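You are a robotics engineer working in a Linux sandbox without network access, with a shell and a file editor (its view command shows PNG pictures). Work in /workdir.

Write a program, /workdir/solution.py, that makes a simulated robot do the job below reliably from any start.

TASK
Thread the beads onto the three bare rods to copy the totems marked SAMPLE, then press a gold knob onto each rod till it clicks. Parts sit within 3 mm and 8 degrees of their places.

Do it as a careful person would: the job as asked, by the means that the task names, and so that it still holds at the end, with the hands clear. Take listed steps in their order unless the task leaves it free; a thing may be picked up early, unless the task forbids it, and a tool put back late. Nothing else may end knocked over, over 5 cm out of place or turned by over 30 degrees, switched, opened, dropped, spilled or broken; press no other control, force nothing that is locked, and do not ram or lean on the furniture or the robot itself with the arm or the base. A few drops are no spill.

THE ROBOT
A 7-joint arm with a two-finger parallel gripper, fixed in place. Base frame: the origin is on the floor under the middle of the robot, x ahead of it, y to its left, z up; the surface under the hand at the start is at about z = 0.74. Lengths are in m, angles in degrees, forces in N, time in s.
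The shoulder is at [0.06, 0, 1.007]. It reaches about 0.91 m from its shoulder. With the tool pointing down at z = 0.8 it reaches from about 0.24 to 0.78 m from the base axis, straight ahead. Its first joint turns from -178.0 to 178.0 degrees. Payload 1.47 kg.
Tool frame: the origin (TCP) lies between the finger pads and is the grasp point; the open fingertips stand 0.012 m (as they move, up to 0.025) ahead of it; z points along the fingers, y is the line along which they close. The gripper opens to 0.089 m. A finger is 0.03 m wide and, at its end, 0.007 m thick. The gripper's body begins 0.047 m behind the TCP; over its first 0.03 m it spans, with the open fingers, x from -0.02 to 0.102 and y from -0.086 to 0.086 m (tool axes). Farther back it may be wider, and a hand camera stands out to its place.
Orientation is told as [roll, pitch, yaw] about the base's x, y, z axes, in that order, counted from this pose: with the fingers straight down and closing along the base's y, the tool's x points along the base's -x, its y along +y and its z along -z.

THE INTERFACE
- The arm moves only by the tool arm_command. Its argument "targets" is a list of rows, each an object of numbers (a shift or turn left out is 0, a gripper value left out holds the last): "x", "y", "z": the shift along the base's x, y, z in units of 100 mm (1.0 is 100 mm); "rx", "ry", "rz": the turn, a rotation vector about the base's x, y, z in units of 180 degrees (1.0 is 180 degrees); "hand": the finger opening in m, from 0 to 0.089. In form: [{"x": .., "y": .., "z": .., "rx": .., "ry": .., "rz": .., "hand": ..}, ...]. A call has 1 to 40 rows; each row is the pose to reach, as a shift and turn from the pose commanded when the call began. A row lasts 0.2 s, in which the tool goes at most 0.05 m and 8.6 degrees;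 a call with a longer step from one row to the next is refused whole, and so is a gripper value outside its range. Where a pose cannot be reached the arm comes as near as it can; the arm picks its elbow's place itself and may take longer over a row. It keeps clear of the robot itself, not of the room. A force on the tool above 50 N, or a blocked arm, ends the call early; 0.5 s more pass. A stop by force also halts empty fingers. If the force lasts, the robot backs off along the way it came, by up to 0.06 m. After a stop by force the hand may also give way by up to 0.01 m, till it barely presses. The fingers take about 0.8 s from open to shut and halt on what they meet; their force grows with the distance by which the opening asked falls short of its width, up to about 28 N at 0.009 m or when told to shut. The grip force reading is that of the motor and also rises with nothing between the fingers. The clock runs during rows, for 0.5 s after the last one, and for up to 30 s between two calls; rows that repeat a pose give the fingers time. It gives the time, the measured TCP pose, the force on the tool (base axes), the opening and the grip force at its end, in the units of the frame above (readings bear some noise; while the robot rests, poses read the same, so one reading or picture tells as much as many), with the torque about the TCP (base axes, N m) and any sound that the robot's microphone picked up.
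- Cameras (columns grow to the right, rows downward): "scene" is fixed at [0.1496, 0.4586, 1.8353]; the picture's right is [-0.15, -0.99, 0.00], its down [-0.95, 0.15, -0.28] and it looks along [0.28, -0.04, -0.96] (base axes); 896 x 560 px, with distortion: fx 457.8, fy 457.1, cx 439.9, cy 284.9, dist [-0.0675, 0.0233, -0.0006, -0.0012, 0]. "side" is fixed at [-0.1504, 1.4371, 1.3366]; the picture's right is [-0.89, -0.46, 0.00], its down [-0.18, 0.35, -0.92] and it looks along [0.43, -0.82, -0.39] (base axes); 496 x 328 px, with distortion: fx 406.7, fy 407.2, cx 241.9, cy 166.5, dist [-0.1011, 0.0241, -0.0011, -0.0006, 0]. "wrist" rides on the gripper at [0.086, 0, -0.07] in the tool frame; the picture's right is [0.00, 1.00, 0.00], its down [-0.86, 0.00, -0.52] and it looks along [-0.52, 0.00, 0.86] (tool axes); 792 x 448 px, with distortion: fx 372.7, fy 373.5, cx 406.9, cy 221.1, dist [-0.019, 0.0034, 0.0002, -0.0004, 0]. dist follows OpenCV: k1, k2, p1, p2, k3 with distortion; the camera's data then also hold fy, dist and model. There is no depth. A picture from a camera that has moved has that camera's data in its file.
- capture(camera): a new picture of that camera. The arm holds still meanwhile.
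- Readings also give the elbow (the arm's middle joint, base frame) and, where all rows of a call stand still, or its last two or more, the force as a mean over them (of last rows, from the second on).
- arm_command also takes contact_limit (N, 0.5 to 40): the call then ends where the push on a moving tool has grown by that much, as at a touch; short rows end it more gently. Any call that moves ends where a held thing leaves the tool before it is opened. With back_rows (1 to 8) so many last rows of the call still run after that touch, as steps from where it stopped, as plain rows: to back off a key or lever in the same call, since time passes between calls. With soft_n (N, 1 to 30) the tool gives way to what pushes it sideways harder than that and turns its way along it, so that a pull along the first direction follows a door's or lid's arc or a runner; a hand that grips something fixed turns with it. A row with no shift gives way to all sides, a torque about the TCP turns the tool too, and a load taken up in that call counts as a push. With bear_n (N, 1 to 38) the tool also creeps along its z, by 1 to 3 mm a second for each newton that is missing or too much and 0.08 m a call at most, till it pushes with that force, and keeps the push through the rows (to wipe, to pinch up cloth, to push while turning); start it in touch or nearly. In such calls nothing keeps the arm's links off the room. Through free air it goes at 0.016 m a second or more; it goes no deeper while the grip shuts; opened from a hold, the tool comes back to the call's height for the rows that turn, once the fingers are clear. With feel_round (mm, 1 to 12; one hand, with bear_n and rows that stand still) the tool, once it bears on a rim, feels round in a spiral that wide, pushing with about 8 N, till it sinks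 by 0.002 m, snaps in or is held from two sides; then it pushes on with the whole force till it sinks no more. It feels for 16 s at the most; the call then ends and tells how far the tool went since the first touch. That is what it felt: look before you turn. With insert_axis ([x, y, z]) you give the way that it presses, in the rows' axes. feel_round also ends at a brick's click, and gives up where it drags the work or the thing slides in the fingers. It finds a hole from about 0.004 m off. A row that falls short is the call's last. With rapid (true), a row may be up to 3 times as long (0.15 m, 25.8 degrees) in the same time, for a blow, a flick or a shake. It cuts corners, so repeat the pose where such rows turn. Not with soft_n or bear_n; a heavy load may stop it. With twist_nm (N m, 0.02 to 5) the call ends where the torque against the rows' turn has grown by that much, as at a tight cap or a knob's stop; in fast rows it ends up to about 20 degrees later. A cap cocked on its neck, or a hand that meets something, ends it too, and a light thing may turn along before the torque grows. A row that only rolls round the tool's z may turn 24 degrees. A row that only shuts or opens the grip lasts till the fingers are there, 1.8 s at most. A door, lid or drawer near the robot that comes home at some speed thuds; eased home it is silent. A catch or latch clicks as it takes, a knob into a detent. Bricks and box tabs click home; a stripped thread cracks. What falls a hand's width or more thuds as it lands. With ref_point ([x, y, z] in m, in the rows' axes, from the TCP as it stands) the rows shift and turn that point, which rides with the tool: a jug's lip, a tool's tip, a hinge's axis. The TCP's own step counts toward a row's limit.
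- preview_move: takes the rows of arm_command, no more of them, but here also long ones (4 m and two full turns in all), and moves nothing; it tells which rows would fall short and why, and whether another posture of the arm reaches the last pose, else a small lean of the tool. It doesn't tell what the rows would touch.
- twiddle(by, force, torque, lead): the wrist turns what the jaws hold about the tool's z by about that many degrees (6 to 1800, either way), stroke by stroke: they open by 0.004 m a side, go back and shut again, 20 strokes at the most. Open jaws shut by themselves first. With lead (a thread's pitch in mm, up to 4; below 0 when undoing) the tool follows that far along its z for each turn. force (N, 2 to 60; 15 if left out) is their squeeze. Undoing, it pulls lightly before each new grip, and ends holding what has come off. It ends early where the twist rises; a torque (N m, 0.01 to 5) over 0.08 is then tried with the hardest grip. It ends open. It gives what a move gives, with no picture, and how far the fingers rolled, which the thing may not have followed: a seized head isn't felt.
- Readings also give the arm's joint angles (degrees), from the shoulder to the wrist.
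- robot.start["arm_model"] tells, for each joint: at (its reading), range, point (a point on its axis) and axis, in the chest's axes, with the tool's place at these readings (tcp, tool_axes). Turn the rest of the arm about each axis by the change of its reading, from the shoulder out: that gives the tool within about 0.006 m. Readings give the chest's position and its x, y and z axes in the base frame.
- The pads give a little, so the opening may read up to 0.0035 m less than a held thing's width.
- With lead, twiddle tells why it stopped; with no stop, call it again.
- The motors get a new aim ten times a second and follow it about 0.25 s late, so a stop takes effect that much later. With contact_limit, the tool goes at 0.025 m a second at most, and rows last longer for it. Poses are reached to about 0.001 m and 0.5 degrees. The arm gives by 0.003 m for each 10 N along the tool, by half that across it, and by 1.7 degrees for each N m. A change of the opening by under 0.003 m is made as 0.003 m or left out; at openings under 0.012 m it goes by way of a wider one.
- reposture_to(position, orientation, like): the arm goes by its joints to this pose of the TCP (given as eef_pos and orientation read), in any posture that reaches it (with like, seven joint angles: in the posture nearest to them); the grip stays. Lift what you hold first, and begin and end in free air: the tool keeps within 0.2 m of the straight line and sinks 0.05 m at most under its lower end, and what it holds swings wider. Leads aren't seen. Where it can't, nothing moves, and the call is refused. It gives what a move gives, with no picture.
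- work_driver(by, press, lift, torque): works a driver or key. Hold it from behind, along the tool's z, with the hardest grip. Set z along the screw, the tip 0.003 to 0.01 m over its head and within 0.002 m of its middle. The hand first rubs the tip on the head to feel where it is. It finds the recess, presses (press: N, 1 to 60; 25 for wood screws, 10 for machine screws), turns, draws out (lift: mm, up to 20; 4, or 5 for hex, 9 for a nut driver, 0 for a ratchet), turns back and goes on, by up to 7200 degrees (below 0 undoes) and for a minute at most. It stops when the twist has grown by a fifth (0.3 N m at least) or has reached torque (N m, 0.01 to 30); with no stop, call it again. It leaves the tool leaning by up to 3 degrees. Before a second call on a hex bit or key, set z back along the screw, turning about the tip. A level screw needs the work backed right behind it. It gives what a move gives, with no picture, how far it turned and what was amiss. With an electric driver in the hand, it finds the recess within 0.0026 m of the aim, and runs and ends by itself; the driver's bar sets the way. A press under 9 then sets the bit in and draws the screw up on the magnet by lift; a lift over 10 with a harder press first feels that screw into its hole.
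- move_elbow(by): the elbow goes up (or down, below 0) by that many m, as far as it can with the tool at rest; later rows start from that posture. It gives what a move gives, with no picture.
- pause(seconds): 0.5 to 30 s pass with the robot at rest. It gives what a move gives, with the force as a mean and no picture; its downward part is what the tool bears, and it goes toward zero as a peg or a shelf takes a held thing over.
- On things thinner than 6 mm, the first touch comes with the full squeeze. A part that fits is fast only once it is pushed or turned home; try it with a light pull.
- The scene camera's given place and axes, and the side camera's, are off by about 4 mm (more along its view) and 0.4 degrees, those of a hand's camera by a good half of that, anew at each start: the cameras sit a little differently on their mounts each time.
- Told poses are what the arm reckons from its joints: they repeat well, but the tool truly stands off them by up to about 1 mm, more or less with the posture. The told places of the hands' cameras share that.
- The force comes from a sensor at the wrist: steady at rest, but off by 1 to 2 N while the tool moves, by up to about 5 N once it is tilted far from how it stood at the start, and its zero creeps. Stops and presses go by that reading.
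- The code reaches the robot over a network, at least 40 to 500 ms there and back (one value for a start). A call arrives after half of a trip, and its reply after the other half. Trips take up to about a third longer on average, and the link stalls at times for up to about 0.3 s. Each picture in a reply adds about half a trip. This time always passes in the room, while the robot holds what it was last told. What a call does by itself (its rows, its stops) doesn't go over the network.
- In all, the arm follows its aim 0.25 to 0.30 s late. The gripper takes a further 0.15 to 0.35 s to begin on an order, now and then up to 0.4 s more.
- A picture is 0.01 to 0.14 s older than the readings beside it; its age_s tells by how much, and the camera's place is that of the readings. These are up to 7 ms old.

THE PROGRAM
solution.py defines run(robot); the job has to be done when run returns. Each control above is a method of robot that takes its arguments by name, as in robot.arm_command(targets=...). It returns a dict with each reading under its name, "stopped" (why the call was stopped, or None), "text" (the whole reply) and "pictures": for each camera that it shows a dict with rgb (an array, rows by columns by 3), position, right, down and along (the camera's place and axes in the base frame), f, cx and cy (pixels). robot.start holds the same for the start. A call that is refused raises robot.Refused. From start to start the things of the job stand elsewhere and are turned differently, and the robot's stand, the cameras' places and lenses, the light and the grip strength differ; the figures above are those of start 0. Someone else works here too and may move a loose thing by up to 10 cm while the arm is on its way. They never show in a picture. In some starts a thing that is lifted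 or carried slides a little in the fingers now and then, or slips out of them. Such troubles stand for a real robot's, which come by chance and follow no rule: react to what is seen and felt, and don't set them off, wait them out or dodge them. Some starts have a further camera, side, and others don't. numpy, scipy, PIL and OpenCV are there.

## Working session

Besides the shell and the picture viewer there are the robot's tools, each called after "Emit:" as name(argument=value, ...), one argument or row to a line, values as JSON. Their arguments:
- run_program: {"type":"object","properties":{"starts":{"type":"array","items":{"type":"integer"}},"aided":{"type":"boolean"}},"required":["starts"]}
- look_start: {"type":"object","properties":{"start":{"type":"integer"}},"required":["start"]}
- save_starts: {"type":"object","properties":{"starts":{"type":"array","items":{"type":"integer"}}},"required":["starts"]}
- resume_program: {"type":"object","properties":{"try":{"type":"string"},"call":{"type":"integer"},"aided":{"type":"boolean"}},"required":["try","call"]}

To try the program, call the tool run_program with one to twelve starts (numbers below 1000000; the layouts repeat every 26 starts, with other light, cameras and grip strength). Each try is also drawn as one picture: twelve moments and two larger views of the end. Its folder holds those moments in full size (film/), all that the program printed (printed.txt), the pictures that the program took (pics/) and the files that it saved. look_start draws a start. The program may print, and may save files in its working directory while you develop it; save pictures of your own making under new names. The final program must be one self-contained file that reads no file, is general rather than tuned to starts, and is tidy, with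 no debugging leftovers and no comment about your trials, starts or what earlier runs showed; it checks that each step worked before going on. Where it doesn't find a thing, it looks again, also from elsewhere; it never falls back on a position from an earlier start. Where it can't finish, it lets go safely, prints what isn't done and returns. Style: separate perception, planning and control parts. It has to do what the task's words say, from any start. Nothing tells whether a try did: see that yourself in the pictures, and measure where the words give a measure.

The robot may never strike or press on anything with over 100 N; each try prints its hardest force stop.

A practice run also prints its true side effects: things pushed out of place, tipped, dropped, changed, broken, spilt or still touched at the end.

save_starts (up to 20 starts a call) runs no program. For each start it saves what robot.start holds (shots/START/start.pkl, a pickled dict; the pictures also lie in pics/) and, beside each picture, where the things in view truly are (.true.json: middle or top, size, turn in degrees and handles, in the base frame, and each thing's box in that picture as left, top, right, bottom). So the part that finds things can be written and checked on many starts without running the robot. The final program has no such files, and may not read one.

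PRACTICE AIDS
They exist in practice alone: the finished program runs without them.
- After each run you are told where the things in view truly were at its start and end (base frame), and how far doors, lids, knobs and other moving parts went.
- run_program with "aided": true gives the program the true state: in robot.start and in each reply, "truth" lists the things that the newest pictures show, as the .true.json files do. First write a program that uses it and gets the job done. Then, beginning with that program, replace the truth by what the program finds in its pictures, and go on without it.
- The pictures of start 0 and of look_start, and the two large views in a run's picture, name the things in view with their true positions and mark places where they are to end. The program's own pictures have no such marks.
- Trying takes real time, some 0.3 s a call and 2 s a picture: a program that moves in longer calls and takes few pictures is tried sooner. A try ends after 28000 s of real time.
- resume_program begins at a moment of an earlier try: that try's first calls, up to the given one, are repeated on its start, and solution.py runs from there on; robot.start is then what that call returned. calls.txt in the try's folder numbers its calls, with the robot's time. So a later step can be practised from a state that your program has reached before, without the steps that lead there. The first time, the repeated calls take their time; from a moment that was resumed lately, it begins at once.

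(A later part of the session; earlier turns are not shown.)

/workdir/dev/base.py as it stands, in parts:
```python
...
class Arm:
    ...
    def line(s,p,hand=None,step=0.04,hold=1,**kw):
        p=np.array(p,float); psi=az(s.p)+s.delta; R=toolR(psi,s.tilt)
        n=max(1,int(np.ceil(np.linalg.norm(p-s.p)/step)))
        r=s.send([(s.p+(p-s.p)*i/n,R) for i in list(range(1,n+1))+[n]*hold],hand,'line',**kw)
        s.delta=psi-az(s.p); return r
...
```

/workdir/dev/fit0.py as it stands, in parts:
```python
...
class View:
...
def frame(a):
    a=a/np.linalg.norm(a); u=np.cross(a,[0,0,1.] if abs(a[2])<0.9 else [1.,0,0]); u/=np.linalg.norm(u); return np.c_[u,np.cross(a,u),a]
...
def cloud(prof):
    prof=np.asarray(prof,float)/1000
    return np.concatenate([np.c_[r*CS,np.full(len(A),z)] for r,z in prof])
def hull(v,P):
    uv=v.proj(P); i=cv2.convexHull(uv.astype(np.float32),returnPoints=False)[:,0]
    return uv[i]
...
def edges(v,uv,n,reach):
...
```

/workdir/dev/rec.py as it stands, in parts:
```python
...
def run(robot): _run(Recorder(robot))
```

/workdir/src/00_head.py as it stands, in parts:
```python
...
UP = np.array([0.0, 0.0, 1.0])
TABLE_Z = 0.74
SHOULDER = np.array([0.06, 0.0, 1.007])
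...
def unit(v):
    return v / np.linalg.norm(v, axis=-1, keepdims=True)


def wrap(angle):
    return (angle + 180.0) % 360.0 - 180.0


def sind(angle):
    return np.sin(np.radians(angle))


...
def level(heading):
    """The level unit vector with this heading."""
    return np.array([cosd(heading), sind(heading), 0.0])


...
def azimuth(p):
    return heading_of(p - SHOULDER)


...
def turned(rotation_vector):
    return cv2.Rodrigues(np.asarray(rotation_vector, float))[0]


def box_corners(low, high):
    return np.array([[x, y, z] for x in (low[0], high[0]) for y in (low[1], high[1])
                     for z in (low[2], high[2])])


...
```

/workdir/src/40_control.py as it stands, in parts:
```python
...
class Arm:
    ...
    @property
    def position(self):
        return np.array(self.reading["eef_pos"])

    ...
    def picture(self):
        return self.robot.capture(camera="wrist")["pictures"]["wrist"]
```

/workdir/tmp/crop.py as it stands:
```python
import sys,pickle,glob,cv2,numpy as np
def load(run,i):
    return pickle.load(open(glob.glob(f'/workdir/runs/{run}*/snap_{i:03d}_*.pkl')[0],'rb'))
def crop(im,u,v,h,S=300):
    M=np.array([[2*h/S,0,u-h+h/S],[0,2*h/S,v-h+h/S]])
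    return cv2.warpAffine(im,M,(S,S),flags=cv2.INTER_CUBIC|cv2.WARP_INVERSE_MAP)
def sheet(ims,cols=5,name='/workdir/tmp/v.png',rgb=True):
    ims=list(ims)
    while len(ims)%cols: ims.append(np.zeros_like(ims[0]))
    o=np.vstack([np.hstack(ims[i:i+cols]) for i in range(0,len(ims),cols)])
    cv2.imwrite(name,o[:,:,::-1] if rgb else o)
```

Emit:
run_program(
  starts=[26,30,33],
)

```text
start 26: the program ran to its end; ended at 23 s after 16 calls; force stops 0; side effects: none; picture: runs/011_start26/film.png
truly, at the start (base frame, m): totem base middle [0.259, 0.347, 0.829], turned 81.0 degrees; green bell bead middle [0.644, 0.306, 0.752], turned -106.0 degrees; white ball bead middle [0.432, 0.081, 0.756], turned -72.0 degrees; pink disc bead middle [0.447, -0.084, 0.746], turned -81.0 degrees; yellow barrel bead middle [0.484, 0.329, 0.754], turned -8.0 degrees; blue diamond bead middle [0.575, 0.196, 0.752], turned 24.0 degrees; blue bell bead middle [0.333, 0.736, 0.752], turned -78.0 degrees; yellow disc bead middle [0.565, -0.019, 0.746], turned -13.0 degrees; red ball bead middle [0.254, 0.547, 0.756], turned -101.0 degrees; white disc bead middle [0.486, 0.581, 0.746], turned 5.0 degrees; green barrel bead middle [0.393, 0.305, 0.754], turned -90.0 degrees; pink diamond bead middle [0.267, 0.04, 0.752], turned -62.0 degrees; blue disc bead middle [0.709, 0.171, 0.746], turned 121.0 degrees; orange bell bead middle [0.379, 0.379, 0.752], turned 54.0 degrees; blue barrel bead middle [0.627, 0.481, 0.754], turned 74.0 degrees; white diamond bead middle [0.487, 0.195, 0.752], turned -71.0 degrees
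truly, at the end (base frame, m): totem base middle [0.259, 0.347, 0.829], turned 81.0 degrees; green bell bead middle [0.644, 0.306, 0.752], turned -106.0 degrees; white ball bead middle [0.432, 0.081, 0.756], turned -72.0 degrees; pink disc bead middle [0.447, -0.084, 0.746], turned -81.0 degrees; yellow barrel bead middle [0.484, 0.329, 0.754], turned -8.0 degrees; blue diamond bead middle [0.575, 0.196, 0.752], turned 24.0 degrees; blue bell bead middle [0.333, 0.736, 0.752], turned -78.0 degrees; yellow disc bead middle [0.565, -0.019, 0.746], turned -13.0 degrees; red ball bead middle [0.254, 0.547, 0.756], turned -101.0 degrees; white disc bead middle [0.486, 0.581, 0.746], turned 5.0 degrees; green barrel bead middle [0.393, 0.305, 0.754], turned -90.0 degrees; pink diamond bead middle [0.267, 0.04, 0.752], turned -62.0 degrees; blue disc bead middle [0.709, 0.171, 0.746], turned 121.0 degrees; orange bell bead middle [0.379, 0.379, 0.752], turned 54.0 degrees; blue barrel bead middle [0.627, 0.481, 0.754], turned 74.0 degrees; white diamond bead middle [0.487, 0.195, 0.752], turned -71.0 degrees
[59.4, -59.9, 20.0, 149.7, 31.3, 56.5, -25.1] 4.2 [ 2.49008840e-05 -3.99594822e-04 -7.00000000e-04]
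[92.2, -27.1, 5.9, 146.8, 13.4, 0.1, -10.5] 22.9

start 30: the program ran to its end; ended at 22 s after 16 calls; force stops 0; side effects: none; picture: runs/011_start30/film.png
truly, at the start (base frame, m): totem base middle [0.475, 0.042, 0.829], turned -89.0 degrees; green bell bead middle [0.592, 0.146, 0.752], turned -135.0 degrees; white ball bead middle [0.576, -0.244, 0.756], turned 146.0 degrees; pink disc bead middle [0.35, -0.168, 0.746], turned -100.0 degrees; yellow barrel bead middle [0.393, 0.127, 0.754], turned -19.0 degrees; blue diamond bead middle [0.601, -0.073, 0.752], turned -5.0 degrees; blue bell bead middle [0.355, 0.319, 0.752], turned 104.0 degrees; yellow disc bead middle [0.523, -0.135, 0.746], turned -117.0 degrees; red ball bead middle [0.465, 0.208, 0.756], turned -108.0 degrees; white disc bead middle [0.746, 0.081, 0.746], turned 113.0 degrees; green barrel bead middle [0.559, 0.242, 0.754], turned -160.0 degrees; pink diamond bead middle [0.587, 0.042, 0.752], turned -116.0 degrees; blue disc bead middle [0.707, -0.048, 0.746], turned 103.0 degrees; orange bell bead middle [0.364, -0.088, 0.752], turned -80.0 degrees; blue barrel bead middle [0.444, 0.321, 0.754], turned -105.0 degrees; white diamond bead middle [0.307, 0.066, 0.752], turned 86.0 degrees
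truly, at the end (base frame, m): totem base middle [0.475, 0.042, 0.829], turned -89.0 degrees; green bell bead middle [0.592, 0.146, 0.752], turned -135.0 degrees; white ball bead middle [0.576, -0.244, 0.756], turned 146.0 degrees; pink disc bead middle [0.35, -0.168, 0.746], turned -100.0 degrees; yellow barrel bead middle [0.393, 0.127, 0.754], turned -19.0 degrees; blue diamond bead middle [0.601, -0.073, 0.752], turned -5.0 degrees; blue bell bead middle [0.355, 0.319, 0.752], turned 104.0 degrees; yellow disc bead middle [0.523, -0.135, 0.746], turned -117.0 degrees; red ball bead middle [0.465, 0.208, 0.756], turned -108.0 degrees; white disc bead middle [0.746, 0.081, 0.746], turned 113.0 degrees; green barrel bead middle [0.559, 0.242, 0.754], turned -160.0 degrees; pink diamond bead middle [0.587, 0.042, 0.752], turned -116.0 degrees; blue disc bead middle [0.707, -0.048, 0.746], turned 103.0 degrees; orange bell bead middle [0.364, -0.088, 0.752], turned -80.0 degrees; blue barrel bead middle [0.444, 0.321, 0.754], turned -105.0 degrees; white diamond bead middle [0.307, 0.066, 0.752], turned 86.0 degrees
[31.6, -59.4, 18.8, 150.1, 29.0, 55.0, -23.2] 4.9 [ 8.18084157e-05  1.58053948e-04 -3.00000000e-04]
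[67.2, -27.3, -2.8, 147.3, -8.7, -0.1, 7.1] 22.0

start 33: the program ran to its end; ended at 23 s after 16 calls; force stops 0; side effects: none; picture: runs/011_start33/film.png
truly, at the start (base frame, m): totem base middle [0.539, 0.088, 0.829], turned -89.0 degrees; green bell bead middle [0.679, -0.005, 0.752], turned -65.0 degrees; white ball bead middle [0.462, -0.081, 0.756], turned 78.0 degrees; pink disc bead middle [0.53, -0.264, 0.746], turned -101.0 degrees; yellow barrel bead middle [0.377, -0.164, 0.754], turned 138.0 degrees; blue diamond bead middle [0.491, -0.156, 0.752], turned -138.0 degrees; blue bell bead middle [0.647, 0.135, 0.752], turned -152.0 degrees; yellow disc bead middle [0.754, -0.18, 0.746], turned -72.0 degrees; red ball bead middle [0.603, 0.444, 0.756], turned -143.0 degrees; white disc bead middle [0.561, 0.316, 0.746], turned -154.0 degrees; green barrel bead middle [0.458, 0.234, 0.754], turned 159.0 degrees; pink diamond bead middle [0.77, 0.044, 0.752], turned 49.0 degrees; blue disc bead middle [0.794, -0.065, 0.746], turned -25.0 degrees; orange bell bead middle [0.427, 0.112, 0.752], turned -59.0 degrees; blue barrel bead middle [0.49, 0.296, 0.754], turned 167.0 degrees; white diamond bead middle [0.379, -0.073, 0.752], turned -105.0 degrees
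truly, at the end (base frame, m): totem base middle [0.539, 0.088, 0.829], turned -89.0 degrees; green bell bead middle [0.679, -0.005, 0.752], turned -65.0 degrees; white ball bead middle [0.462, -0.081, 0.756], turned 78.0 degrees; pink disc bead middle [0.53, -0.264, 0.746], turned -101.0 degrees; yellow barrel bead middle [0.377, -0.164, 0.754], turned 138.0 degrees; blue diamond bead middle [0.491, -0.156, 0.752], turned -138.0 degrees; blue bell bead middle [0.647, 0.135, 0.752], turned -152.0 degrees; yellow disc bead middle [0.754, -0.18, 0.746], turned -72.0 degrees; red ball bead middle [0.603, 0.444, 0.756], turned -143.0 degrees; white disc bead middle [0.561, 0.316, 0.746], turned -154.0 degrees; green barrel bead middle [0.458, 0.234, 0.754], turned 159.0 degrees; pink diamond bead middle [0.77, 0.044, 0.752], turned 49.0 degrees; blue disc bead middle [0.794, -0.065, 0.746], turned -25.0 degrees; orange bell bead middle [0.427, 0.112, 0.752], turned -59.0 degrees; blue barrel bead middle [0.49, 0.296, 0.754], turned 167.0 degrees; white diamond bead middle [0.379, -0.073, 0.752], turned -105.0 degrees
[-19.5, -59.3, -18.7, 149.9, -28.8, 55.4, 23.1] 5.0 [-4.91279386e-04 -1.51181644e-04  1.00000000e-04]
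[-51.3, -27.1, -3.7, 147.0, -9.8, 0.1, 7.7] 22.7
```

```bash
cd /workdir; ls runs
```

```text
002_start1
004_start0
005_start0
006_start21
007_start21
008_start21
009_start21
010_start21
011_start26
011_start30
011_start33
```

```bash
cd /workdir; cat > dev/lib.py <<'E'
import sys,glob,pickle,json,cv2,numpy as np,time
sys.path.insert(0,'/workdir/tmp')
from crop import crop,sheet
np.set_printoptions(suppress=True,precision=4,linewidth=170)
def readlog(run):
    f=open(glob.glob(f'/workdir/runs/{run}*/log.pkl')[0] if not run.startswith('/') else run+'/log.pkl','rb'); out=[]
    while True:
        try: out.append(pickle.load(f))
        except (EOFError,pickle.UnpicklingError): return out
def dec(p): return dict(p,rgb=cv2.imdecode(p['rgb'],1))
def shots(run):
    out=[]; last=None
    for n,kw,r in readlog(run):
        if 'eef_pos' in r: last=r
        if n=='capture': out.append((dec(r['pictures']['wrist']),last))
    return out
def truth(start):
    T={}
    for f in glob.glob(f'/workdir/shots/{start%26}/pics/*.true.json'):
        for t in json.load(open(f))['things']: T[t['name'].replace(' bead','')]=t
    return T
def source(): return ''.join(open(f).read() for f in sorted(glob.glob('/workdir/src/*.py')))
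E
python3 - <<'E'
import sys; sys.path.insert(0,'/workdir/dev')
from lib import *
S=shots('011_start26'); sheet([cv2.resize(p['rgb'],None,fx=.8,fy=.8,interpolation=cv2.INTER_AREA) for p,r in S]+[cv2.resize(p['rgb'],None,fx=.8,fy=.8,interpolation=cv2.INTER_AREA) for p,r in shots('011_start33')[4:6]],3)
E
```

```text
(no output)
```

View /workdir/tmp/v.png

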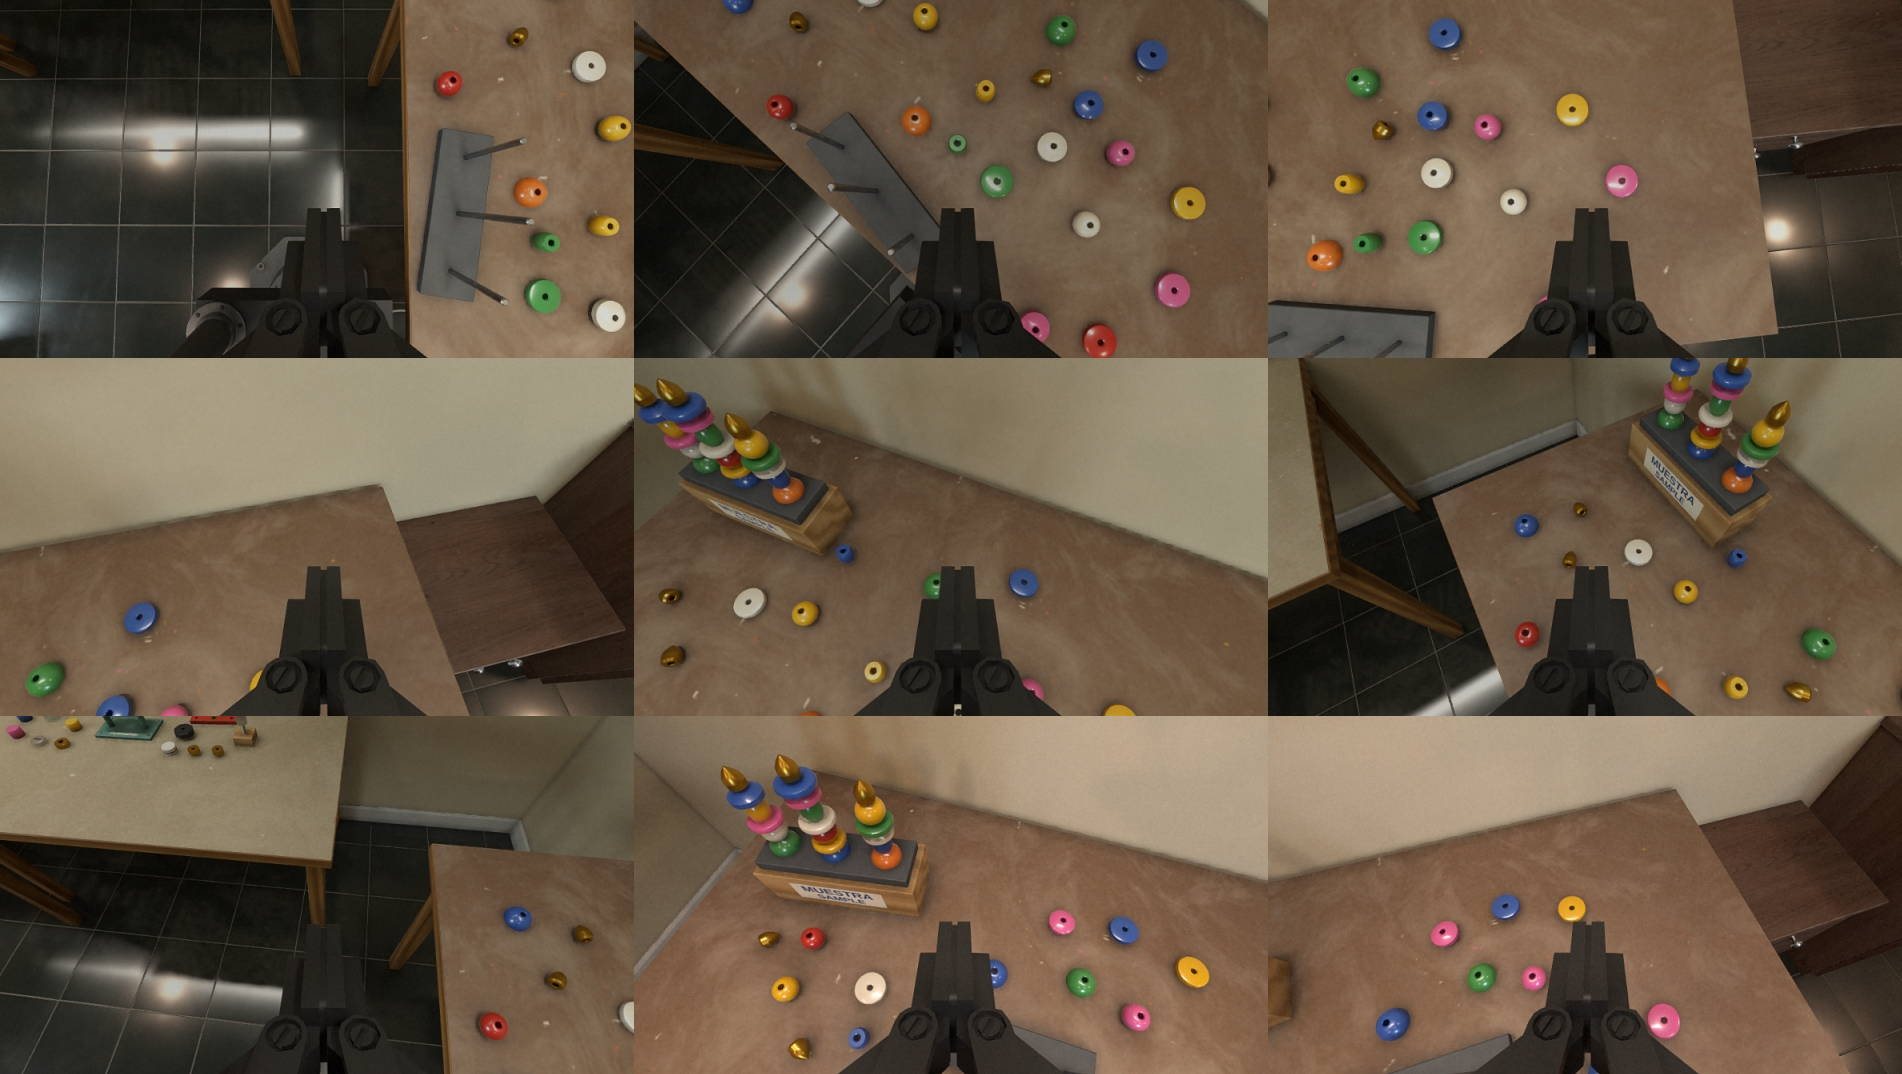

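```bash
cd /workdir; cat > tmp/col2.py <<'E'
import sys; sys.path.insert(0,'/workdir/dev')
from lib import *
from fit0 import View,hull,cloud
from collections import defaultdict
PR=dict(disc=[(22,0),(26,6),(22,12)],ball=[(11,0),(19.5,16),(11,32)],barrel=[(12,0),(15,14),(12,28)],diamond=[(10,0),(22.5,12),(10,24)],bell=[(23.7,0),(22.5,10),(10,24)])
def ch(x): x=np.log(x+4.); return np.stack([x[...,0]-x[...,1],x[...,1]-x[...,2]],-1)
def plot(im,X,c): 
    for a,b in X: cv2.circle(im,(int(450+a*300),int(560-b*300)),1,c,-1)
C=dict(red=(255,0,0),orange=(255,128,0),yellow=(200,200,0),green=(0,200,0),blue=(60,60,255),pink=(255,80,200),white=(255,255,255))
im=np.zeros((900,1000,3),np.uint8); st=defaultdict(list)
sets=[(s,[p for p,r in shots(f'011_start{s}')]) for s in (26,30,33)]+[(s,[pickle.load(open(f'shots/{s}/start.pkl','rb'))['pictures']['wrist']]) for s in range(26)]
for s,ps in sets:
    T=truth(s); tabs=[]
    for p in ps:
        v=View(p); px=defaultdict(list); tab=[]
        for n,t in T.items():
            if 'base' in n: continue
            c=np.r_[t['centre'][:2],0.74]
            if (c-v.p)@v.R[2]<0.1: continue
            h=hull(v,cloud(PR[n.split()[1]])+c)
            if h.min()<12 or h[:,0].max()>780 or h[:,1].max()>250: continue
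            m=np.zeros((448,792),np.uint8); cv2.fillPoly(m,[h.round().astype(np.int32)],1)
            px[n.split()[0]].append(v.rgb[cv2.erode(m,np.ones((7,7)))>0]); tab.append(v.rgb[(cv2.dilate(m,np.ones((31,31)))-cv2.dilate(m,np.ones((17,17))))>0])
        if not tab: continue
        tb=np.median(np.concatenate(tab),0); tabs.append(tb.astype(int).tolist())
        for c,L in px.items():
            for X in L:
                if len(X)<20: continue
                m=np.median(X,0); st[c].append(np.r_[ch(m)-ch(tb),m.max()/tb.max()]); plot(im,(ch(X)-ch(tb))[::len(X)//15+1],C[c])
        X=np.concatenate(tab); plot(im,(ch(X)-ch(tb))[::len(X)//60+1],(120,120,120))
    print(s,tabs)
for c,L in st.items(): L=np.array(L); print(c,len(L),np.percentile(L,[0,50,100],axis=0).T.round(2).tolist())
cv2.line(im,(450,0),(450,900),(80,80,80)); cv2.line(im,(0,560),(1000,560),(80,80,80))
cv2.imwrite('tmp/v.png',im[:,:,::-1])
E
python3 tmp/col2.py
```

```text
26 [[121, 98, 74], [100, 81, 62], [121, 97, 74], [103, 82, 62]]
30 [[140, 112, 84], [139, 110, 83], [138, 107, 80]]
33 [[146, 112, 87], [141, 108, 84], [140, 108, 85]]
0 [[118, 92, 72]]
1 [[141, 112, 88]]
2 [[141, 122, 106]]
3 [[131, 103, 80]]
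4 [[105, 87, 70]]
5 [[111, 87, 70]]
6 [[137, 119, 99]]
7 [[115, 86, 62]]
8 [[140, 109, 83]]
9 [[131, 113, 97]]
10 [[116, 89, 66]]
11 [[133, 106, 83]]
12 [[177, 146, 115]]
13 [[124, 95, 76]]
14 [[159, 135, 114]]
15 [[130, 101, 78]]
16 [[107, 86, 74]]
17 [[119, 99, 79]]
18 [[125, 97, 78]]
19 [[147, 118, 92]]
20 [[128, 104, 82]]
21 [[106, 82, 62]]
22 [[157, 120, 84]]
23 [[110, 84, 62]]
24 [[118, 106, 91]]
25 [[114, 96, 80]]
red 12 [[0.66, 0.96, 1.02], [-0.05, 0.02, 0.07], [1.16, 1.26, 1.43]]
white 32 [[-0.19, -0.15, -0.11], [-0.17, -0.09, -0.04], [1.44, 1.7, 2.04]]
green 21 [[-0.84, -0.77, -0.5], [0.09, 0.41, 0.47], [0.71, 0.94, 1.27]]
yellow 25 [[-0.03, 0.05, 0.16], [0.09, 1.08, 1.51], [0.69, 1.64, 2.03]]
blue 44 [[-0.59, -0.52, -0.43], [-0.77, -0.73, -0.65], [0.85, 1.09, 1.36]]
orange 12 [[0.39, 0.44, 0.48], [0.53, 0.72, 0.83], [1.35, 1.6, 1.89]]
pink 24 [[0.43, 0.53, 0.57], [-0.59, -0.55, -0.49], [1.62, 1.73, 1.88]]
```

View /workdir/tmp/v.png

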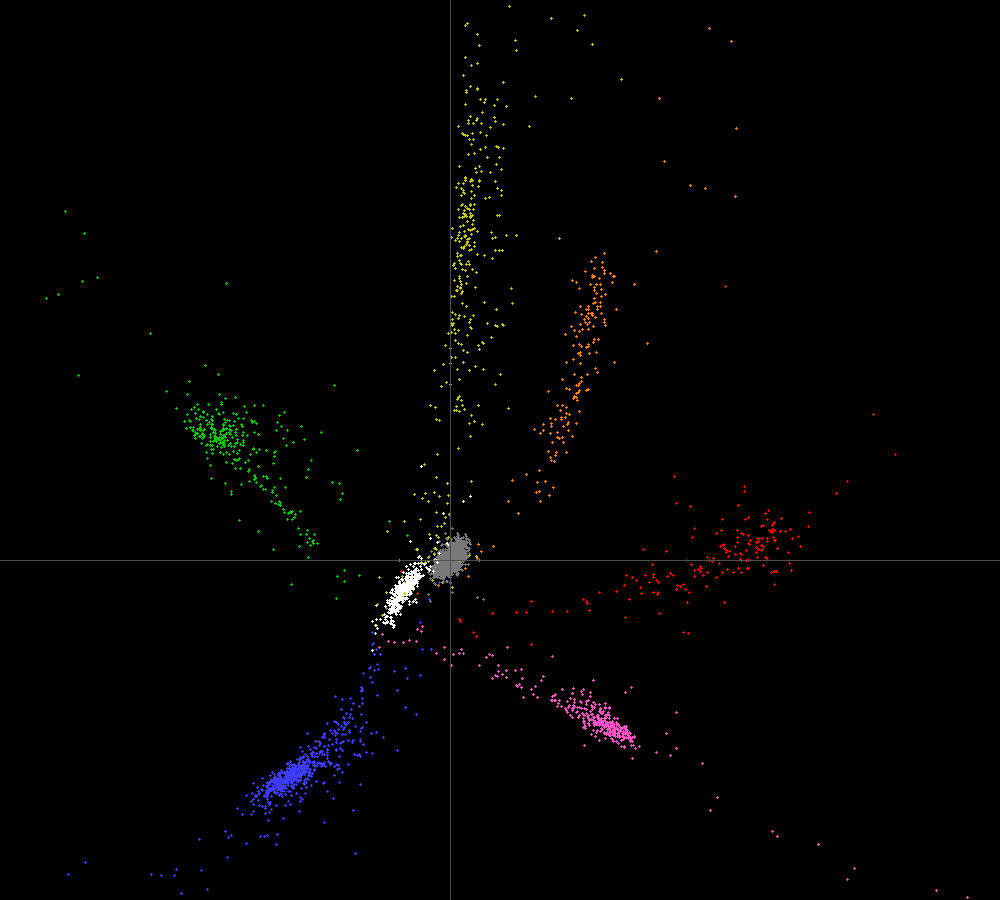

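```bash
cd /workdir/src && cat > 10_things.py <<'E'


# ======================================================================================
# The shapes of the things and of the hand
# ======================================================================================

ROD_RADIUS, ROD_SPACING, ROD_SPARE = 0.004, 0.085, 0.014
PLATE_HALF = np.array([0.125, 0.04])
PLATE_TOP = TABLE_Z + 0.02
SAMPLE_TOP = TABLE_Z + 0.11
SAMPLE_HALF = np.array([0.135, 0.05])
BORE_RADIUS, BORE_CHAMFER = 0.0046, 0.0013
KNOB_DROOP = 9.0


def circle(r, z, count=48):
    angles = np.linspace(0, 2 * np.pi, count, endpoint=False)
    return np.c_[r * np.cos(angles), r * np.sin(angles), np.full(count, z)]


class Shape:
    """A turned shape, by its profile (radius, height in mm) and the height of its waist."""

    def __init__(self, name, waist, profile):
        self.name, self.waist = name, waist / 1000
        self.profile = np.array(profile) / 1000
        self.radius, self.height = self.profile.max(axis=0)
        self.cloud = np.concatenate([circle(r, z) for r, z in self.profile])


DISC = Shape("disc", 6, [(22, 0), (24.6, 2.6), (26, 6), (24.6, 9.4), (22, 12)])
BALL = Shape("ball", 16, [(np.sqrt(19.5 ** 2 - (z - 16) ** 2), z) for z in (0, 2, 5, 8.5, 12, 16, 20, 23.5, 27, 30, 32)])
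BARREL = Shape("barrel", 14, [(12.3, 0), (14.3, 7), (15, 14), (14.3, 21), (12.3, 28)])
DIAMOND = Shape("diamond", 12, [(9.5, 0), (22.5, 7.4), (22.5, 16.6), (9.5, 24)])
BELL = Shape("bell", 5, [(23.7, 0), (24, 3), (23.7, 6), (22.5, 10), (20.6, 14), (18, 18), (14, 21), (10, 24)])
KNOB = Shape("knob", 12, [(9, 0), (11.9, 3), (12.3, 12), (11.7, 17), (10.1, 20), (8.1, 23), (5.9, 26), (3, 29), (1, 31)])
BEAD_SHAPES = (DISC, BALL, BARREL, DIAMOND, BELL)


@dataclass(eq=False)
class Part:
    """A bead or a knob: the middle of its waist, and its axis from foot to head."""
    colour: str
    shape: Shape
    centre: np.ndarray
    axis: np.ndarray = field(default_factory=UP.copy)

    @property
    def name(self):
        return f"{self.colour} {self.shape.name}"

    @property
    def foot(self):
        return self.centre - self.axis * self.shape.waist

    def place(self, points):
        """Points of the shape's own frame in the base frame."""
        side = unit(np.cross(self.axis, UP if abs(self.axis[2]) < 0.9 else [1.0, 0.0, 0.0]))
        return points @ np.array([side, np.cross(self.axis, side), self.axis]) + self.foot

    @property
    def cloud(self):
        return self.place(self.shape.cloud)

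    def nudge(self, shift, turn):
        self.centre, self.axis = self.centre + shift, turned(turn) @ self.axis

    def contours(self, view, reach):
        """The outline, and in a fine search also the mouth of the bore."""
        found = [view.outline(self.cloud) + (EDGE_INSET,)]
        facing = unit(view.position - self.centre) @ self.axis
        if reach <= 4 and view.scale(self.centre) > 900 and abs(facing) > 0.45 and (facing < 0 or self.shape is not KNOB):
            depth = self.shape.height - BORE_CHAMFER if facing > 0 else BORE_CHAMFER
            found.append(view.outline(self.place(circle(BORE_RADIUS, depth)), step=1.5) + (0.0,))
        return found


@dataclass(eq=False)
class Plate:
    """A plate with three rods in a row: the middle of its top face, and the row's heading."""
    centre: np.ndarray
    heading: float

    def rod(self, index):
        return self.centre + (index - 1) * ROD_SPACING * level(self.heading)

    def place(self, points):
        return points @ np.array([level(self.heading), level(self.heading + 90), UP]) + self.centre

    def nudge(self, shift, turn):
        self.centre, self.heading = self.centre + shift, self.heading + np.degrees(turn[2])

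    def contours(self, view, reach):
        """The edges of the top face."""
        corners = self.place(np.array([[1, 1, 0], [-1, 1, 0], [-1, -1, 0], [1, -1, 0]]) * np.r_[PLATE_HALF, 0])
        rim = np.concatenate([np.linspace(a, b, 12, endpoint=False) for a, b in zip(corners, np.roll(corners, -1, 0))])
        points, pixels, normals = view.outline(rim, step=4.0)
        bare = ~view.lookup(view.near_paint, pixels)
        return [(points[bare], pixels[bare], normals[bare], 0.0)]


def fingertip(opening):
    """How far the fingertips stand ahead of the TCP; they swing on links as they shut."""
    return np.sqrt(0.055 ** 2 - (opening / 2 - 0.0089) ** 2) - 0.03


def finger_boxes(opening):
    """Boxes (low corner, high corner) in the tool frame that hold the fingers."""
    tip, half = fingertip(opening), opening / 2
    left = [((-0.0152, half, tip - 0.04), (0.0152, half + 0.0075, tip)),
            ((-0.0152, half, tip - 0.04), (0.0152, half + 0.013, tip - 0.017)),
            ((-0.016, half - 0.002, tip - 0.06), (0.016, half + 0.022, tip - 0.04)),
            ((-0.018, 0.012, -0.06), (0.018, half + 0.042, tip - 0.055))]
    right = [((x0, -y1, z0), (x1, -y0, z1)) for (x0, y0, z0), (x1, y1, z1) in left]
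    return np.array(left + right)


def hand_boxes(opening):
    """The same for the whole hand: fingers, palm, camera, body and flange."""
    wide = max(0.06, opening / 2 + 0.042)
    return np.concatenate([finger_boxes(opening), [((-0.021, -wide, -0.077), (0.021, wide, -0.047)),
                                                   ((0.0, -0.022, -0.1), (0.108, 0.022, -0.047)),
                                                   ((-0.04, -0.062, -0.16), (0.04, 0.062, -0.077)),
                                                   ((-0.05, -0.05, -0.3), (0.05, 0.05, -0.16))]])
E
cat > 20_views.py <<'E'


# ======================================================================================
# Perception: pictures, colours and edges
# ======================================================================================

UNSEEN, OTHER, TABLE, GREY, WHITE = range(5)
PAINTS = {"red": (-6, 14, 0.58), "orange": (14, 32, 0.62), "yellow": (32, 62, 0.58), "green": (80, 165, 0.25),
          "blue": (-160, -110, 0.3), "pink": (-50, -6, 0.33)}  # least hue, most hue, least saturation
LABELS = {"white": WHITE} | {name: WHITE + 1 + i for i, name in enumerate(PAINTS)}
TABLE_TINT = np.float32([1.0, 0.8, 0.65])  # the table's colour under a neutral light
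EDGE_INSET = 0.5  # pixels by which the outline of a round thing seems to lie inside the true one


class View:
    """A picture of the wrist camera. `mount` holds the correction of the camera's seat, which all views share."""

    def __init__(self, picture, mount, tcp, axes, opening):
        self.rgb, self.mount = picture["rgb"], mount
        self.tcp, self.tool_axes = tcp, axes
        self.told_position = np.array(picture["position"], float)
        u, _, vt = np.linalg.svd(np.array([picture["right"], picture["down"], picture["along"]], float))
        self.told_axes = u @ vt
        self.focal = np.array([picture["f"], picture.get("fy", picture["f"])])
        self.middle = np.array([picture["cx"], picture["cy"]])
        self.distortion = np.array(picture.get("dist", np.zeros(5)), float)
        self.size = np.array(self.rgb.shape[1::-1])
        self.tones = cv2.cvtColor(self.rgb.astype(np.float32), cv2.COLOR_RGB2YCrCb) * np.float32([0.5, 1, 1])
        self.hidden = self.mask([box_corners(*box) @ axes.T + tcp for box in finger_boxes(opening)], grow=4)
        self.labels = self.near_paint = self.brightness = None

    @property
    def position(self):
        return self.told_position + self.mount[:3] @ self.told_axes

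    @property
    def axes(self):
        return turned(self.mount[3:]) @ self.told_axes

    def depth(self, points):
        return (points - self.position) @ self.axes[2]

    def scale(self, point):
        """Pixels per metre at a point."""
        return self.focal[0] / max(self.depth(point), 1e-3)

    def project(self, points):
        local = (points - self.position) @ self.axes.T
        x, y = (np.clip(local[..., i] / np.maximum(local[..., 2], 1e-3), -3, 3) for i in (0, 1))
        k1, k2, p1, p2, k3 = self.distortion
        rr = np.minimum(x * x + y * y, 3.0)
        gain = 1 + rr * (k1 + rr * (k2 + rr * k3))
        bent = [x * gain + 2 * p1 * x * y + p2 * (rr + 2 * x * x), y * gain + 2 * p2 * x * y + p1 * (rr + 2 * y * y)]
        return np.stack(bent, axis=-1) * self.focal + self.middle

    def on_level(self, pixel, z):
        """Where the ray of a pixel meets a level plane."""
        plain = ((np.asarray(pixel, float) - self.middle) / self.focal).reshape(1, 1, 2)
        ray = np.r_[cv2.undistortPoints(plain, np.eye(3), self.distortion).ravel(), 1.0] @ self.axes
        return self.position + ray * (z - self.position[2]) / min(ray[2], -1e-3)

    def inside(self, pixels, border=0):
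        return np.all((pixels >= border) & (pixels <= self.size - 1 - border), axis=-1)

    def lookup(self, image, pixels):
        """An image's values at these pixels, and zero outside."""
        at = np.clip(np.rint(pixels), 0, self.size - 1).astype(int)
        return image[at[..., 1], at[..., 0]] * self.inside(pixels)

    def labels_at(self, points):
        return self.lookup(self.labels, self.project(points))

    def mask(self, clouds, grow=0):
        """The pixels covered by convex things."""
        image = np.zeros(self.size[::-1], np.uint8)
        for cloud in clouds:
            cv2.fillConvexPoly(image, cv2.convexHull(np.rint(self.project(cloud)).astype(np.int32)), 1)
        return grown(image, grow)

    def outline(self, cloud, step=2.5):
        """Points along the outline of a convex thing, their pixels and the outward normals."""
        corners = self.project(cloud)
        order = cv2.convexHull(corners.astype(np.float32), returnPoints=False)[:, 0]
        order = np.r_[order, order[0]]
        sides = np.diff(corners[order], axis=0)
        lengths = np.maximum(np.linalg.norm(sides, axis=1), 1e-9)
        ends = np.cumsum(lengths)
        along = np.linspace(0, ends[-1], int(np.clip(ends[-1] / step, 20, 400)), endpoint=False)
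        i = np.searchsorted(ends, along, side="right")
        share = ((along - ends[i]) / lengths[i] + 1)[:, None]
        points = cloud[order[i]] * (1 - share) + cloud[order[i + 1]] * share
        return points, self.project(points), sides[i, ::-1] * [1, -1] / lengths[i, None]

    def edge_offsets(self, pixels, normals, reach):
        """How far along each normal the likeliest edge lies; NaN where there is none."""
        offsets = np.arange(-reach - 2, reach + 2.01, 0.5)
        profile = 0
        for aside in (-1, 0, 1):
            at = pixels[:, None] + aside * (normals[:, ::-1] * [1, -1])[:, None] + offsets[:, None] * normals[:, None]
            profile += cv2.remap(self.tones, at.astype(np.float32), None, cv2.INTER_CUBIC, borderMode=cv2.BORDER_REPLICATE)
        slope = np.linalg.norm(gaussian_filter1d(profile, 1.5, axis=1, order=1, mode="nearest"), axis=2) * 2 / 3
        inner = slope[:, 1:-1]
        peaks = (inner >= slope[:, :-2]) & (inner > slope[:, 2:]) & (np.abs(offsets[1:-1]) <= reach) & (inner > 1.2)
        merit = peaks * inner * np.exp(-0.5 * (offsets[1:-1] / reach) ** 2)
        best, rows = merit.argmax(axis=1) + 1, np.arange(len(pixels))
        before, peak, after = (slope[rows, best + k] for k in (-1, 0, 1))
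        found = offsets[best] + 0.25 * (before - after) / np.minimum(before - 2 * peak + after, -1e-6)
        return np.where(merit.max(axis=1) > 0, found, np.nan)

    def label_colours(self, table_rgb):
        """Sorts the pixels by colour, with the table as the reference for the light."""
        balanced = cv2.GaussianBlur(self.rgb.astype(np.float32), (0, 0), 0.8) * np.float32(TABLE_TINT / table_rgb)
        hue, saturation, value = cv2.split(cv2.cvtColor(balanced, cv2.COLOR_RGB2HSV))
        hue = wrap(hue)
        coarse = np.uint8(np.clip(cv2.resize(value, None, fx=0.125, fy=0.125, interpolation=cv2.INTER_AREA) * 100, 0, 255))
        surround = cv2.resize(cv2.medianBlur(coarse, 31), tuple(self.size)) / 100
        labels = np.full(value.shape, OTHER, np.uint8)
        labels[(np.abs(hue - 26) < 10) & (np.abs(saturation - 0.35) < 0.13) & (np.abs(value - 1) < 0.55)] = TABLE
        labels[(saturation < 0.18) & (value > 0.25) & (value < 1.1)] = GREY
        labels[(saturation < 0.3) & (value > 1.22 * np.maximum(surround, 0.9))] = WHITE
        for name, (low, high, least) in PAINTS.items():
            labels[(hue >= low) & (hue < high) & (saturation > least) & (value > 0.16)] = LABELS[name]
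        labels[self.hidden] = UNSEEN
        self.labels, self.brightness = labels, value
        self.near_paint = grown(cv2.morphologyEx(np.uint8(labels >= WHITE), cv2.MORPH_OPEN, np.ones((3, 3))), 5)


def grown(image, by):
    return cv2.dilate(np.uint8(image), cv2.getStructuringElement(cv2.MORPH_ELLIPSE, (2 * by + 1,) * 2)) > 0


def motions(*columns):
    """The ways in which a fit may move a thing, each as a likely (shift, turn) or just a shift."""
    return np.array([np.r_[np.ravel(column), np.zeros(3)][:6] for column in columns]).T


SLIDING = motions([0.02, 0, 0], [0, 0.02, 0])
SLIDING_AND_TURNING = motions([0.02, 0, 0], [0, 0.02, 0], [0, 0, 0, 0, 0, 0.5])
MOUNT_PLAY = np.diag([0.003] * 3 + [0.005] * 3)


def measure_edges(view, thing, reach):
    """The visible contour points of a thing, their normals and the offsets of the edges from them."""
    found = []
    for points, pixels, normals, inset in thing.contours(view, reach):
        free = view.inside(pixels, border=3) & ~view.lookup(view.hidden, pixels)
        if free.any():
            offsets = view.edge_offsets(pixels[free] - inset * normals[free], normals[free], reach)
            found.append((points[free], normals[free], offsets))
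    return [np.concatenate(part) for part in zip(*found)] if found else (np.zeros((0, 3)), np.zeros((0, 2)), np.zeros(0))


def misfit(view, thing):
    """The mean distance in pixels, capped at 2, between a thing's contours and the edges."""
    offsets = measure_edges(view, thing, 3)[2]
    return float(np.mean(np.fmin(np.abs(offsets), 2.0))) if len(offsets) > 10 else 2.0


def fit_to_edges(sightings, freedom, reaches, mount=None):
    """Moves things, and the camera's seat if given, till their contours lie on the edges in the pictures.

    `sightings` lists (view, thing), `freedom` maps each thing to its motions, and
    `reaches` tells for each round how many pixels away an edge is looked for.
    """
    slots, count = {}, 0
    for thing, ways in freedom.items():
        slots[thing], count = slice(count, count + ways.shape[1]), count + ways.shape[1]
    moved = np.zeros(count) if mount is None else np.r_[np.zeros(count), mount / MOUNT_PLAY.diagonal()]
    for reach in reaches:
        slopes, gaps = [], []
        for view, thing in sightings:
            points, normals, offsets = measure_edges(view, thing, reach)
            hit = ~np.isnan(offsets)
            local = (points[hit] - view.position) @ view.axes.T
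            pull = normals[hit] * view.focal / local[:, 2:]
            pull = np.c_[pull, -(pull * local[:, :2]).sum(axis=1) / local[:, 2]]
            slope = np.zeros((len(local), len(moved)))
            outward = pull @ view.axes
            slope[:, slots[thing]] = np.c_[outward, np.cross(points[hit] - thing.centre, outward)] @ freedom[thing]
            if mount is not None:
                slope[:, count:] = np.c_[-pull, np.cross(local, pull)] @ MOUNT_PLAY
            slopes.append(slope)
            gaps.append(offsets[hit])
        slopes, gaps, step = np.concatenate(slopes), np.concatenate(gaps), np.zeros(len(moved))
        for tolerance in np.maximum(0.4, reach / np.array([1.5, 3.0, 5.0, 5.0])):
            weighted = slopes.T / (1 + ((gaps - slopes @ step) / tolerance) ** 2) / max(1.5, reach / 2) ** 2
            step = np.linalg.solve(weighted @ slopes + np.eye(len(moved)), weighted @ gaps - moved)
        moved += step
        for thing, ways in freedom.items():
            thing.nudge(*np.split(ways @ step[slots[thing]], 2))
        if mount is not None:
            mount += MOUNT_PLAY @ step[count:]
E
cat > 22_finding.py <<'E'


# ======================================================================================
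# Perception: finding the table, the plates and the loose parts
# ======================================================================================

CELL = 0.005
GRID = np.dstack(np.meshgrid(np.arange(-0.7, 1.3, CELL), np.arange(-1.2, 1.2, CELL), indexing="ij"))


def grid_at(z):
    return np.dstack([GRID, np.full(GRID.shape[:2], z)])


def table_colour(views, spot):
    """The colour of the table round a spot on it."""
    points = grid_at(TABLE_Z)[np.linalg.norm(GRID - spot[:2], axis=2) < 0.2]
    colours = []
    for view in views:
        pixels = view.project(points)
        at = np.rint(pixels[view.inside(pixels) & ~view.lookup(view.hidden, pixels)]).astype(int)
        colours.append(view.rgb[at[:, 1], at[:, 0]])
    return np.median(np.concatenate(colours), axis=0)


@dataclass(eq=False)
class Table:
    """The table top as a rectangle; its second axis points to the wall behind it."""
    centre: np.ndarray
    axes: np.ndarray
    half: np.ndarray

    def margin(self, points):
        """How far points lie inside the edges."""
        return np.min(self.half - np.abs((points - self.centre)[..., :2] @ self.axes.T), axis=-1)

    def from_wall(self, points):
        return self.half[1] - (points - self.centre)[..., :2] @ self.axes[1]


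def find_table(views):
    votes = sum(np.select([labels == TABLE, labels == UNSEEN], [1, 0], -1)
                for labels in (view.labels_at(grid_at(TABLE_Z)) for view in views))
    top = cv2.morphologyEx(np.uint8(votes > 0), cv2.MORPH_OPEN, np.ones((5, 5)))
    outline = max(cv2.findContours(top, cv2.RETR_EXTERNAL, cv2.CHAIN_APPROX_SIMPLE)[0], key=cv2.contourArea)
    corners = cv2.boxPoints(cv2.minAreaRect(outline))[:, ::-1] * CELL + GRID[0, 0]
    sides = np.array(sorted([corners[1] - corners[0], corners[2] - corners[1]], key=np.linalg.norm, reverse=True))
    centre = np.r_[corners.mean(axis=0), TABLE_Z]
    sides[1] *= np.sign(sides[1] @ (centre - SHOULDER)[:2])
    return Table(centre, unit(sides), np.linalg.norm(sides, axis=1) / 2)


def best_match(evidence, pattern, allowed):
    """Where a pattern(along, across) fits a map best: its score, place and heading."""
    offsets = np.dstack(np.meshgrid(*[np.arange(-32, 33) * CELL] * 2, indexing="ij"))
    best = (-np.inf, None, None)
    for heading in range(0, 180, 4):
        kernel = pattern(offsets @ level(heading)[:2], offsets @ level(heading + 90)[:2])
        scores = np.where(allowed, cv2.filter2D(np.float32(evidence), -1, np.float32(kernel)), -np.inf)
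        cell = np.unravel_index(scores.argmax(), scores.shape)
        best = max(best, (scores[cell], GRID[cell], float(heading)), key=lambda match: match[0])
    return best


def find_base(views, table):
    """The grey plate that lies on the table, or None."""
    def pattern(along, across):
        out = np.maximum(np.abs(along) - PLATE_HALF[0], np.abs(across) - PLATE_HALF[1])
        face, ring = out < 0, (out > 0) & (out < 0.025)
        return (face / face.sum() - ring / ring.sum()) / 2

    maps = np.array([view.labels_at(grid_at(PLATE_TOP)) for view in views])
    evidence = ((maps == GREY).sum(axis=0) - (maps == TABLE).sum(axis=0)) / np.maximum((maps != UNSEEN).sum(axis=0), 1)
    score, place, heading = best_match(evidence, pattern, table.margin(grid_at(TABLE_Z)) > 0.02)
    if score < 0.4:
        return None
    base = Plate(np.r_[place, PLATE_TOP], heading)
    fit_to_edges([(view, base) for view in views], {base: SLIDING_AND_TURNING}, (8, 4, 2))
    return base


def find_sample(views, table):
    """The row of three coloured columns, headed from left to right as the robot sees it, or None."""
    def pattern(along, across):
        spots = sum(np.hypot(along - k * ROD_SPACING, across) < 0.011 for k in (-1, 0, 1))
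        return spots / spots.sum()

    allowed = table.margin(grid_at(TABLE_Z)) > -0.02
    painted = seen = 0
    for z in SAMPLE_TOP + np.arange(0.005, 0.12, 0.01):
        labels = np.array([view.labels_at(grid_at(z)[allowed]) for view in views])
        painted, seen = painted + (labels >= WHITE).sum(axis=0), seen + (labels != UNSEEN).sum(axis=0)
    evidence = np.zeros(allowed.shape)
    evidence[allowed] = painted / np.maximum(seen, 10)
    score, place, heading = best_match(evidence, pattern, allowed)
    if score < 0.55:
        return None
    centre = np.r_[place, SAMPLE_TOP]
    return Plate(centre, heading if sind(heading - azimuth(centre)) < 0 else heading - 180)
E
cd /workdir; cat >> dev/lib.py <<'E'
def mkviews(G,run,ids=None,mount=None,table=True):
    mount=np.zeros(6) if mount is None else mount
    S=shots(run); S=S if ids is None else [S[i] for i in ids]
    return [G['View'](p,mount,np.array(r['eef_pos']),G['tool_axes'](r),r['gripper_width']) for p,r in S]
PAL=np.array([[0,0,0],[50,50,50],[130,100,80],[140,140,160],[255,255,255],[255,0,0],[255,128,0],[255,255,0],[0,200,0],[0,80,255],[255,100,220]],np.uint8)
def aim(run):
    c=readlog(run)[0][2]['pictures']['scene']; return c['position']+c['along']*(0.74-c['position'][2])/c['along'][2]
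E
cat > tmp/t.py <<'E'
import sys; sys.path.insert(0,'/workdir/dev')
from lib import *
exec(source()); G=globals()
ims=[]
for s in (26,30,33):
    run=f'011_start{s}'; V=mkviews(G,run); t=time.time(); tc=table_colour(V,aim(run))
    for v in V: v.label_colours(tc)
    t1=time.time(); tb=find_table(V); b=find_base(V,tb); t2=time.time(); sm=find_sample(V,tb); T=truth(s)['totem base']
    print(tc,tb,b,T['centre'],T['yaw'],sm,t1-t,t2-t1,time.time()-t2,sep='\n  ')
    ims+=[cv2.resize(PAL[V[i].labels],None,fx=.8,fy=.8,interpolation=cv2.INTER_AREA) for i in (1,4,5)]
sheet(ims,3)
E
python3 tmp/t.py
```

```text
[112.  91.  69.]
  Table(centre=array([0.5107, 0.186 , 0.74  ]), axes=array([[ 0.3573,  0.934 ],
       [ 0.934 , -0.3573]]), half=array([0.7059, 0.5482]))
  Plate(centre=array([0.2594, 0.3493, 0.76  ]), heading=np.float64(80.95296939913767))
  [0.259, 0.347, 0.829]
  81.0
  Plate(centre=array([0.65 , 0.655, 0.85 ]), heading=-88.0)
  0.26402831077575684
  1.2980437278747559
  1.5075302124023438
[137. 107.  84.]
  Table(centre=array([ 0.585, -0.01 ,  0.74 ]), axes=array([[0., 1.],
       [1., 0.]]), half=array([0.655, 0.35 ]))
  Plate(centre=array([0.4734, 0.0398, 0.76  ]), heading=np.float64(91.57961182792691))
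  [0.475, 0.042, 0.829]
  -89.0
  Plate(centre=array([0.82, 0.32, 0.85]), heading=-96.0)
  0.18981432914733887
  1.2183740139007568
  1.5993742942810059
[140. 107.  86.]
  Table(centre=array([0.6275, 0.0925, 0.74  ]), axes=array([[0., 1.],
       [1., 0.]]), half=array([0.6125, 0.3675]))
  Plate(centre=array([0.54  , 0.0903, 0.76  ]), heading=np.float64(91.95441855127814))
  [0.539, 0.088, 0.829]
  -89.0
  Plate(centre=array([0.73 , 0.435, 0.85 ]), heading=-76.0)
  0.20703458786010742
  1.2341930866241455
  1.5589287281036377
```

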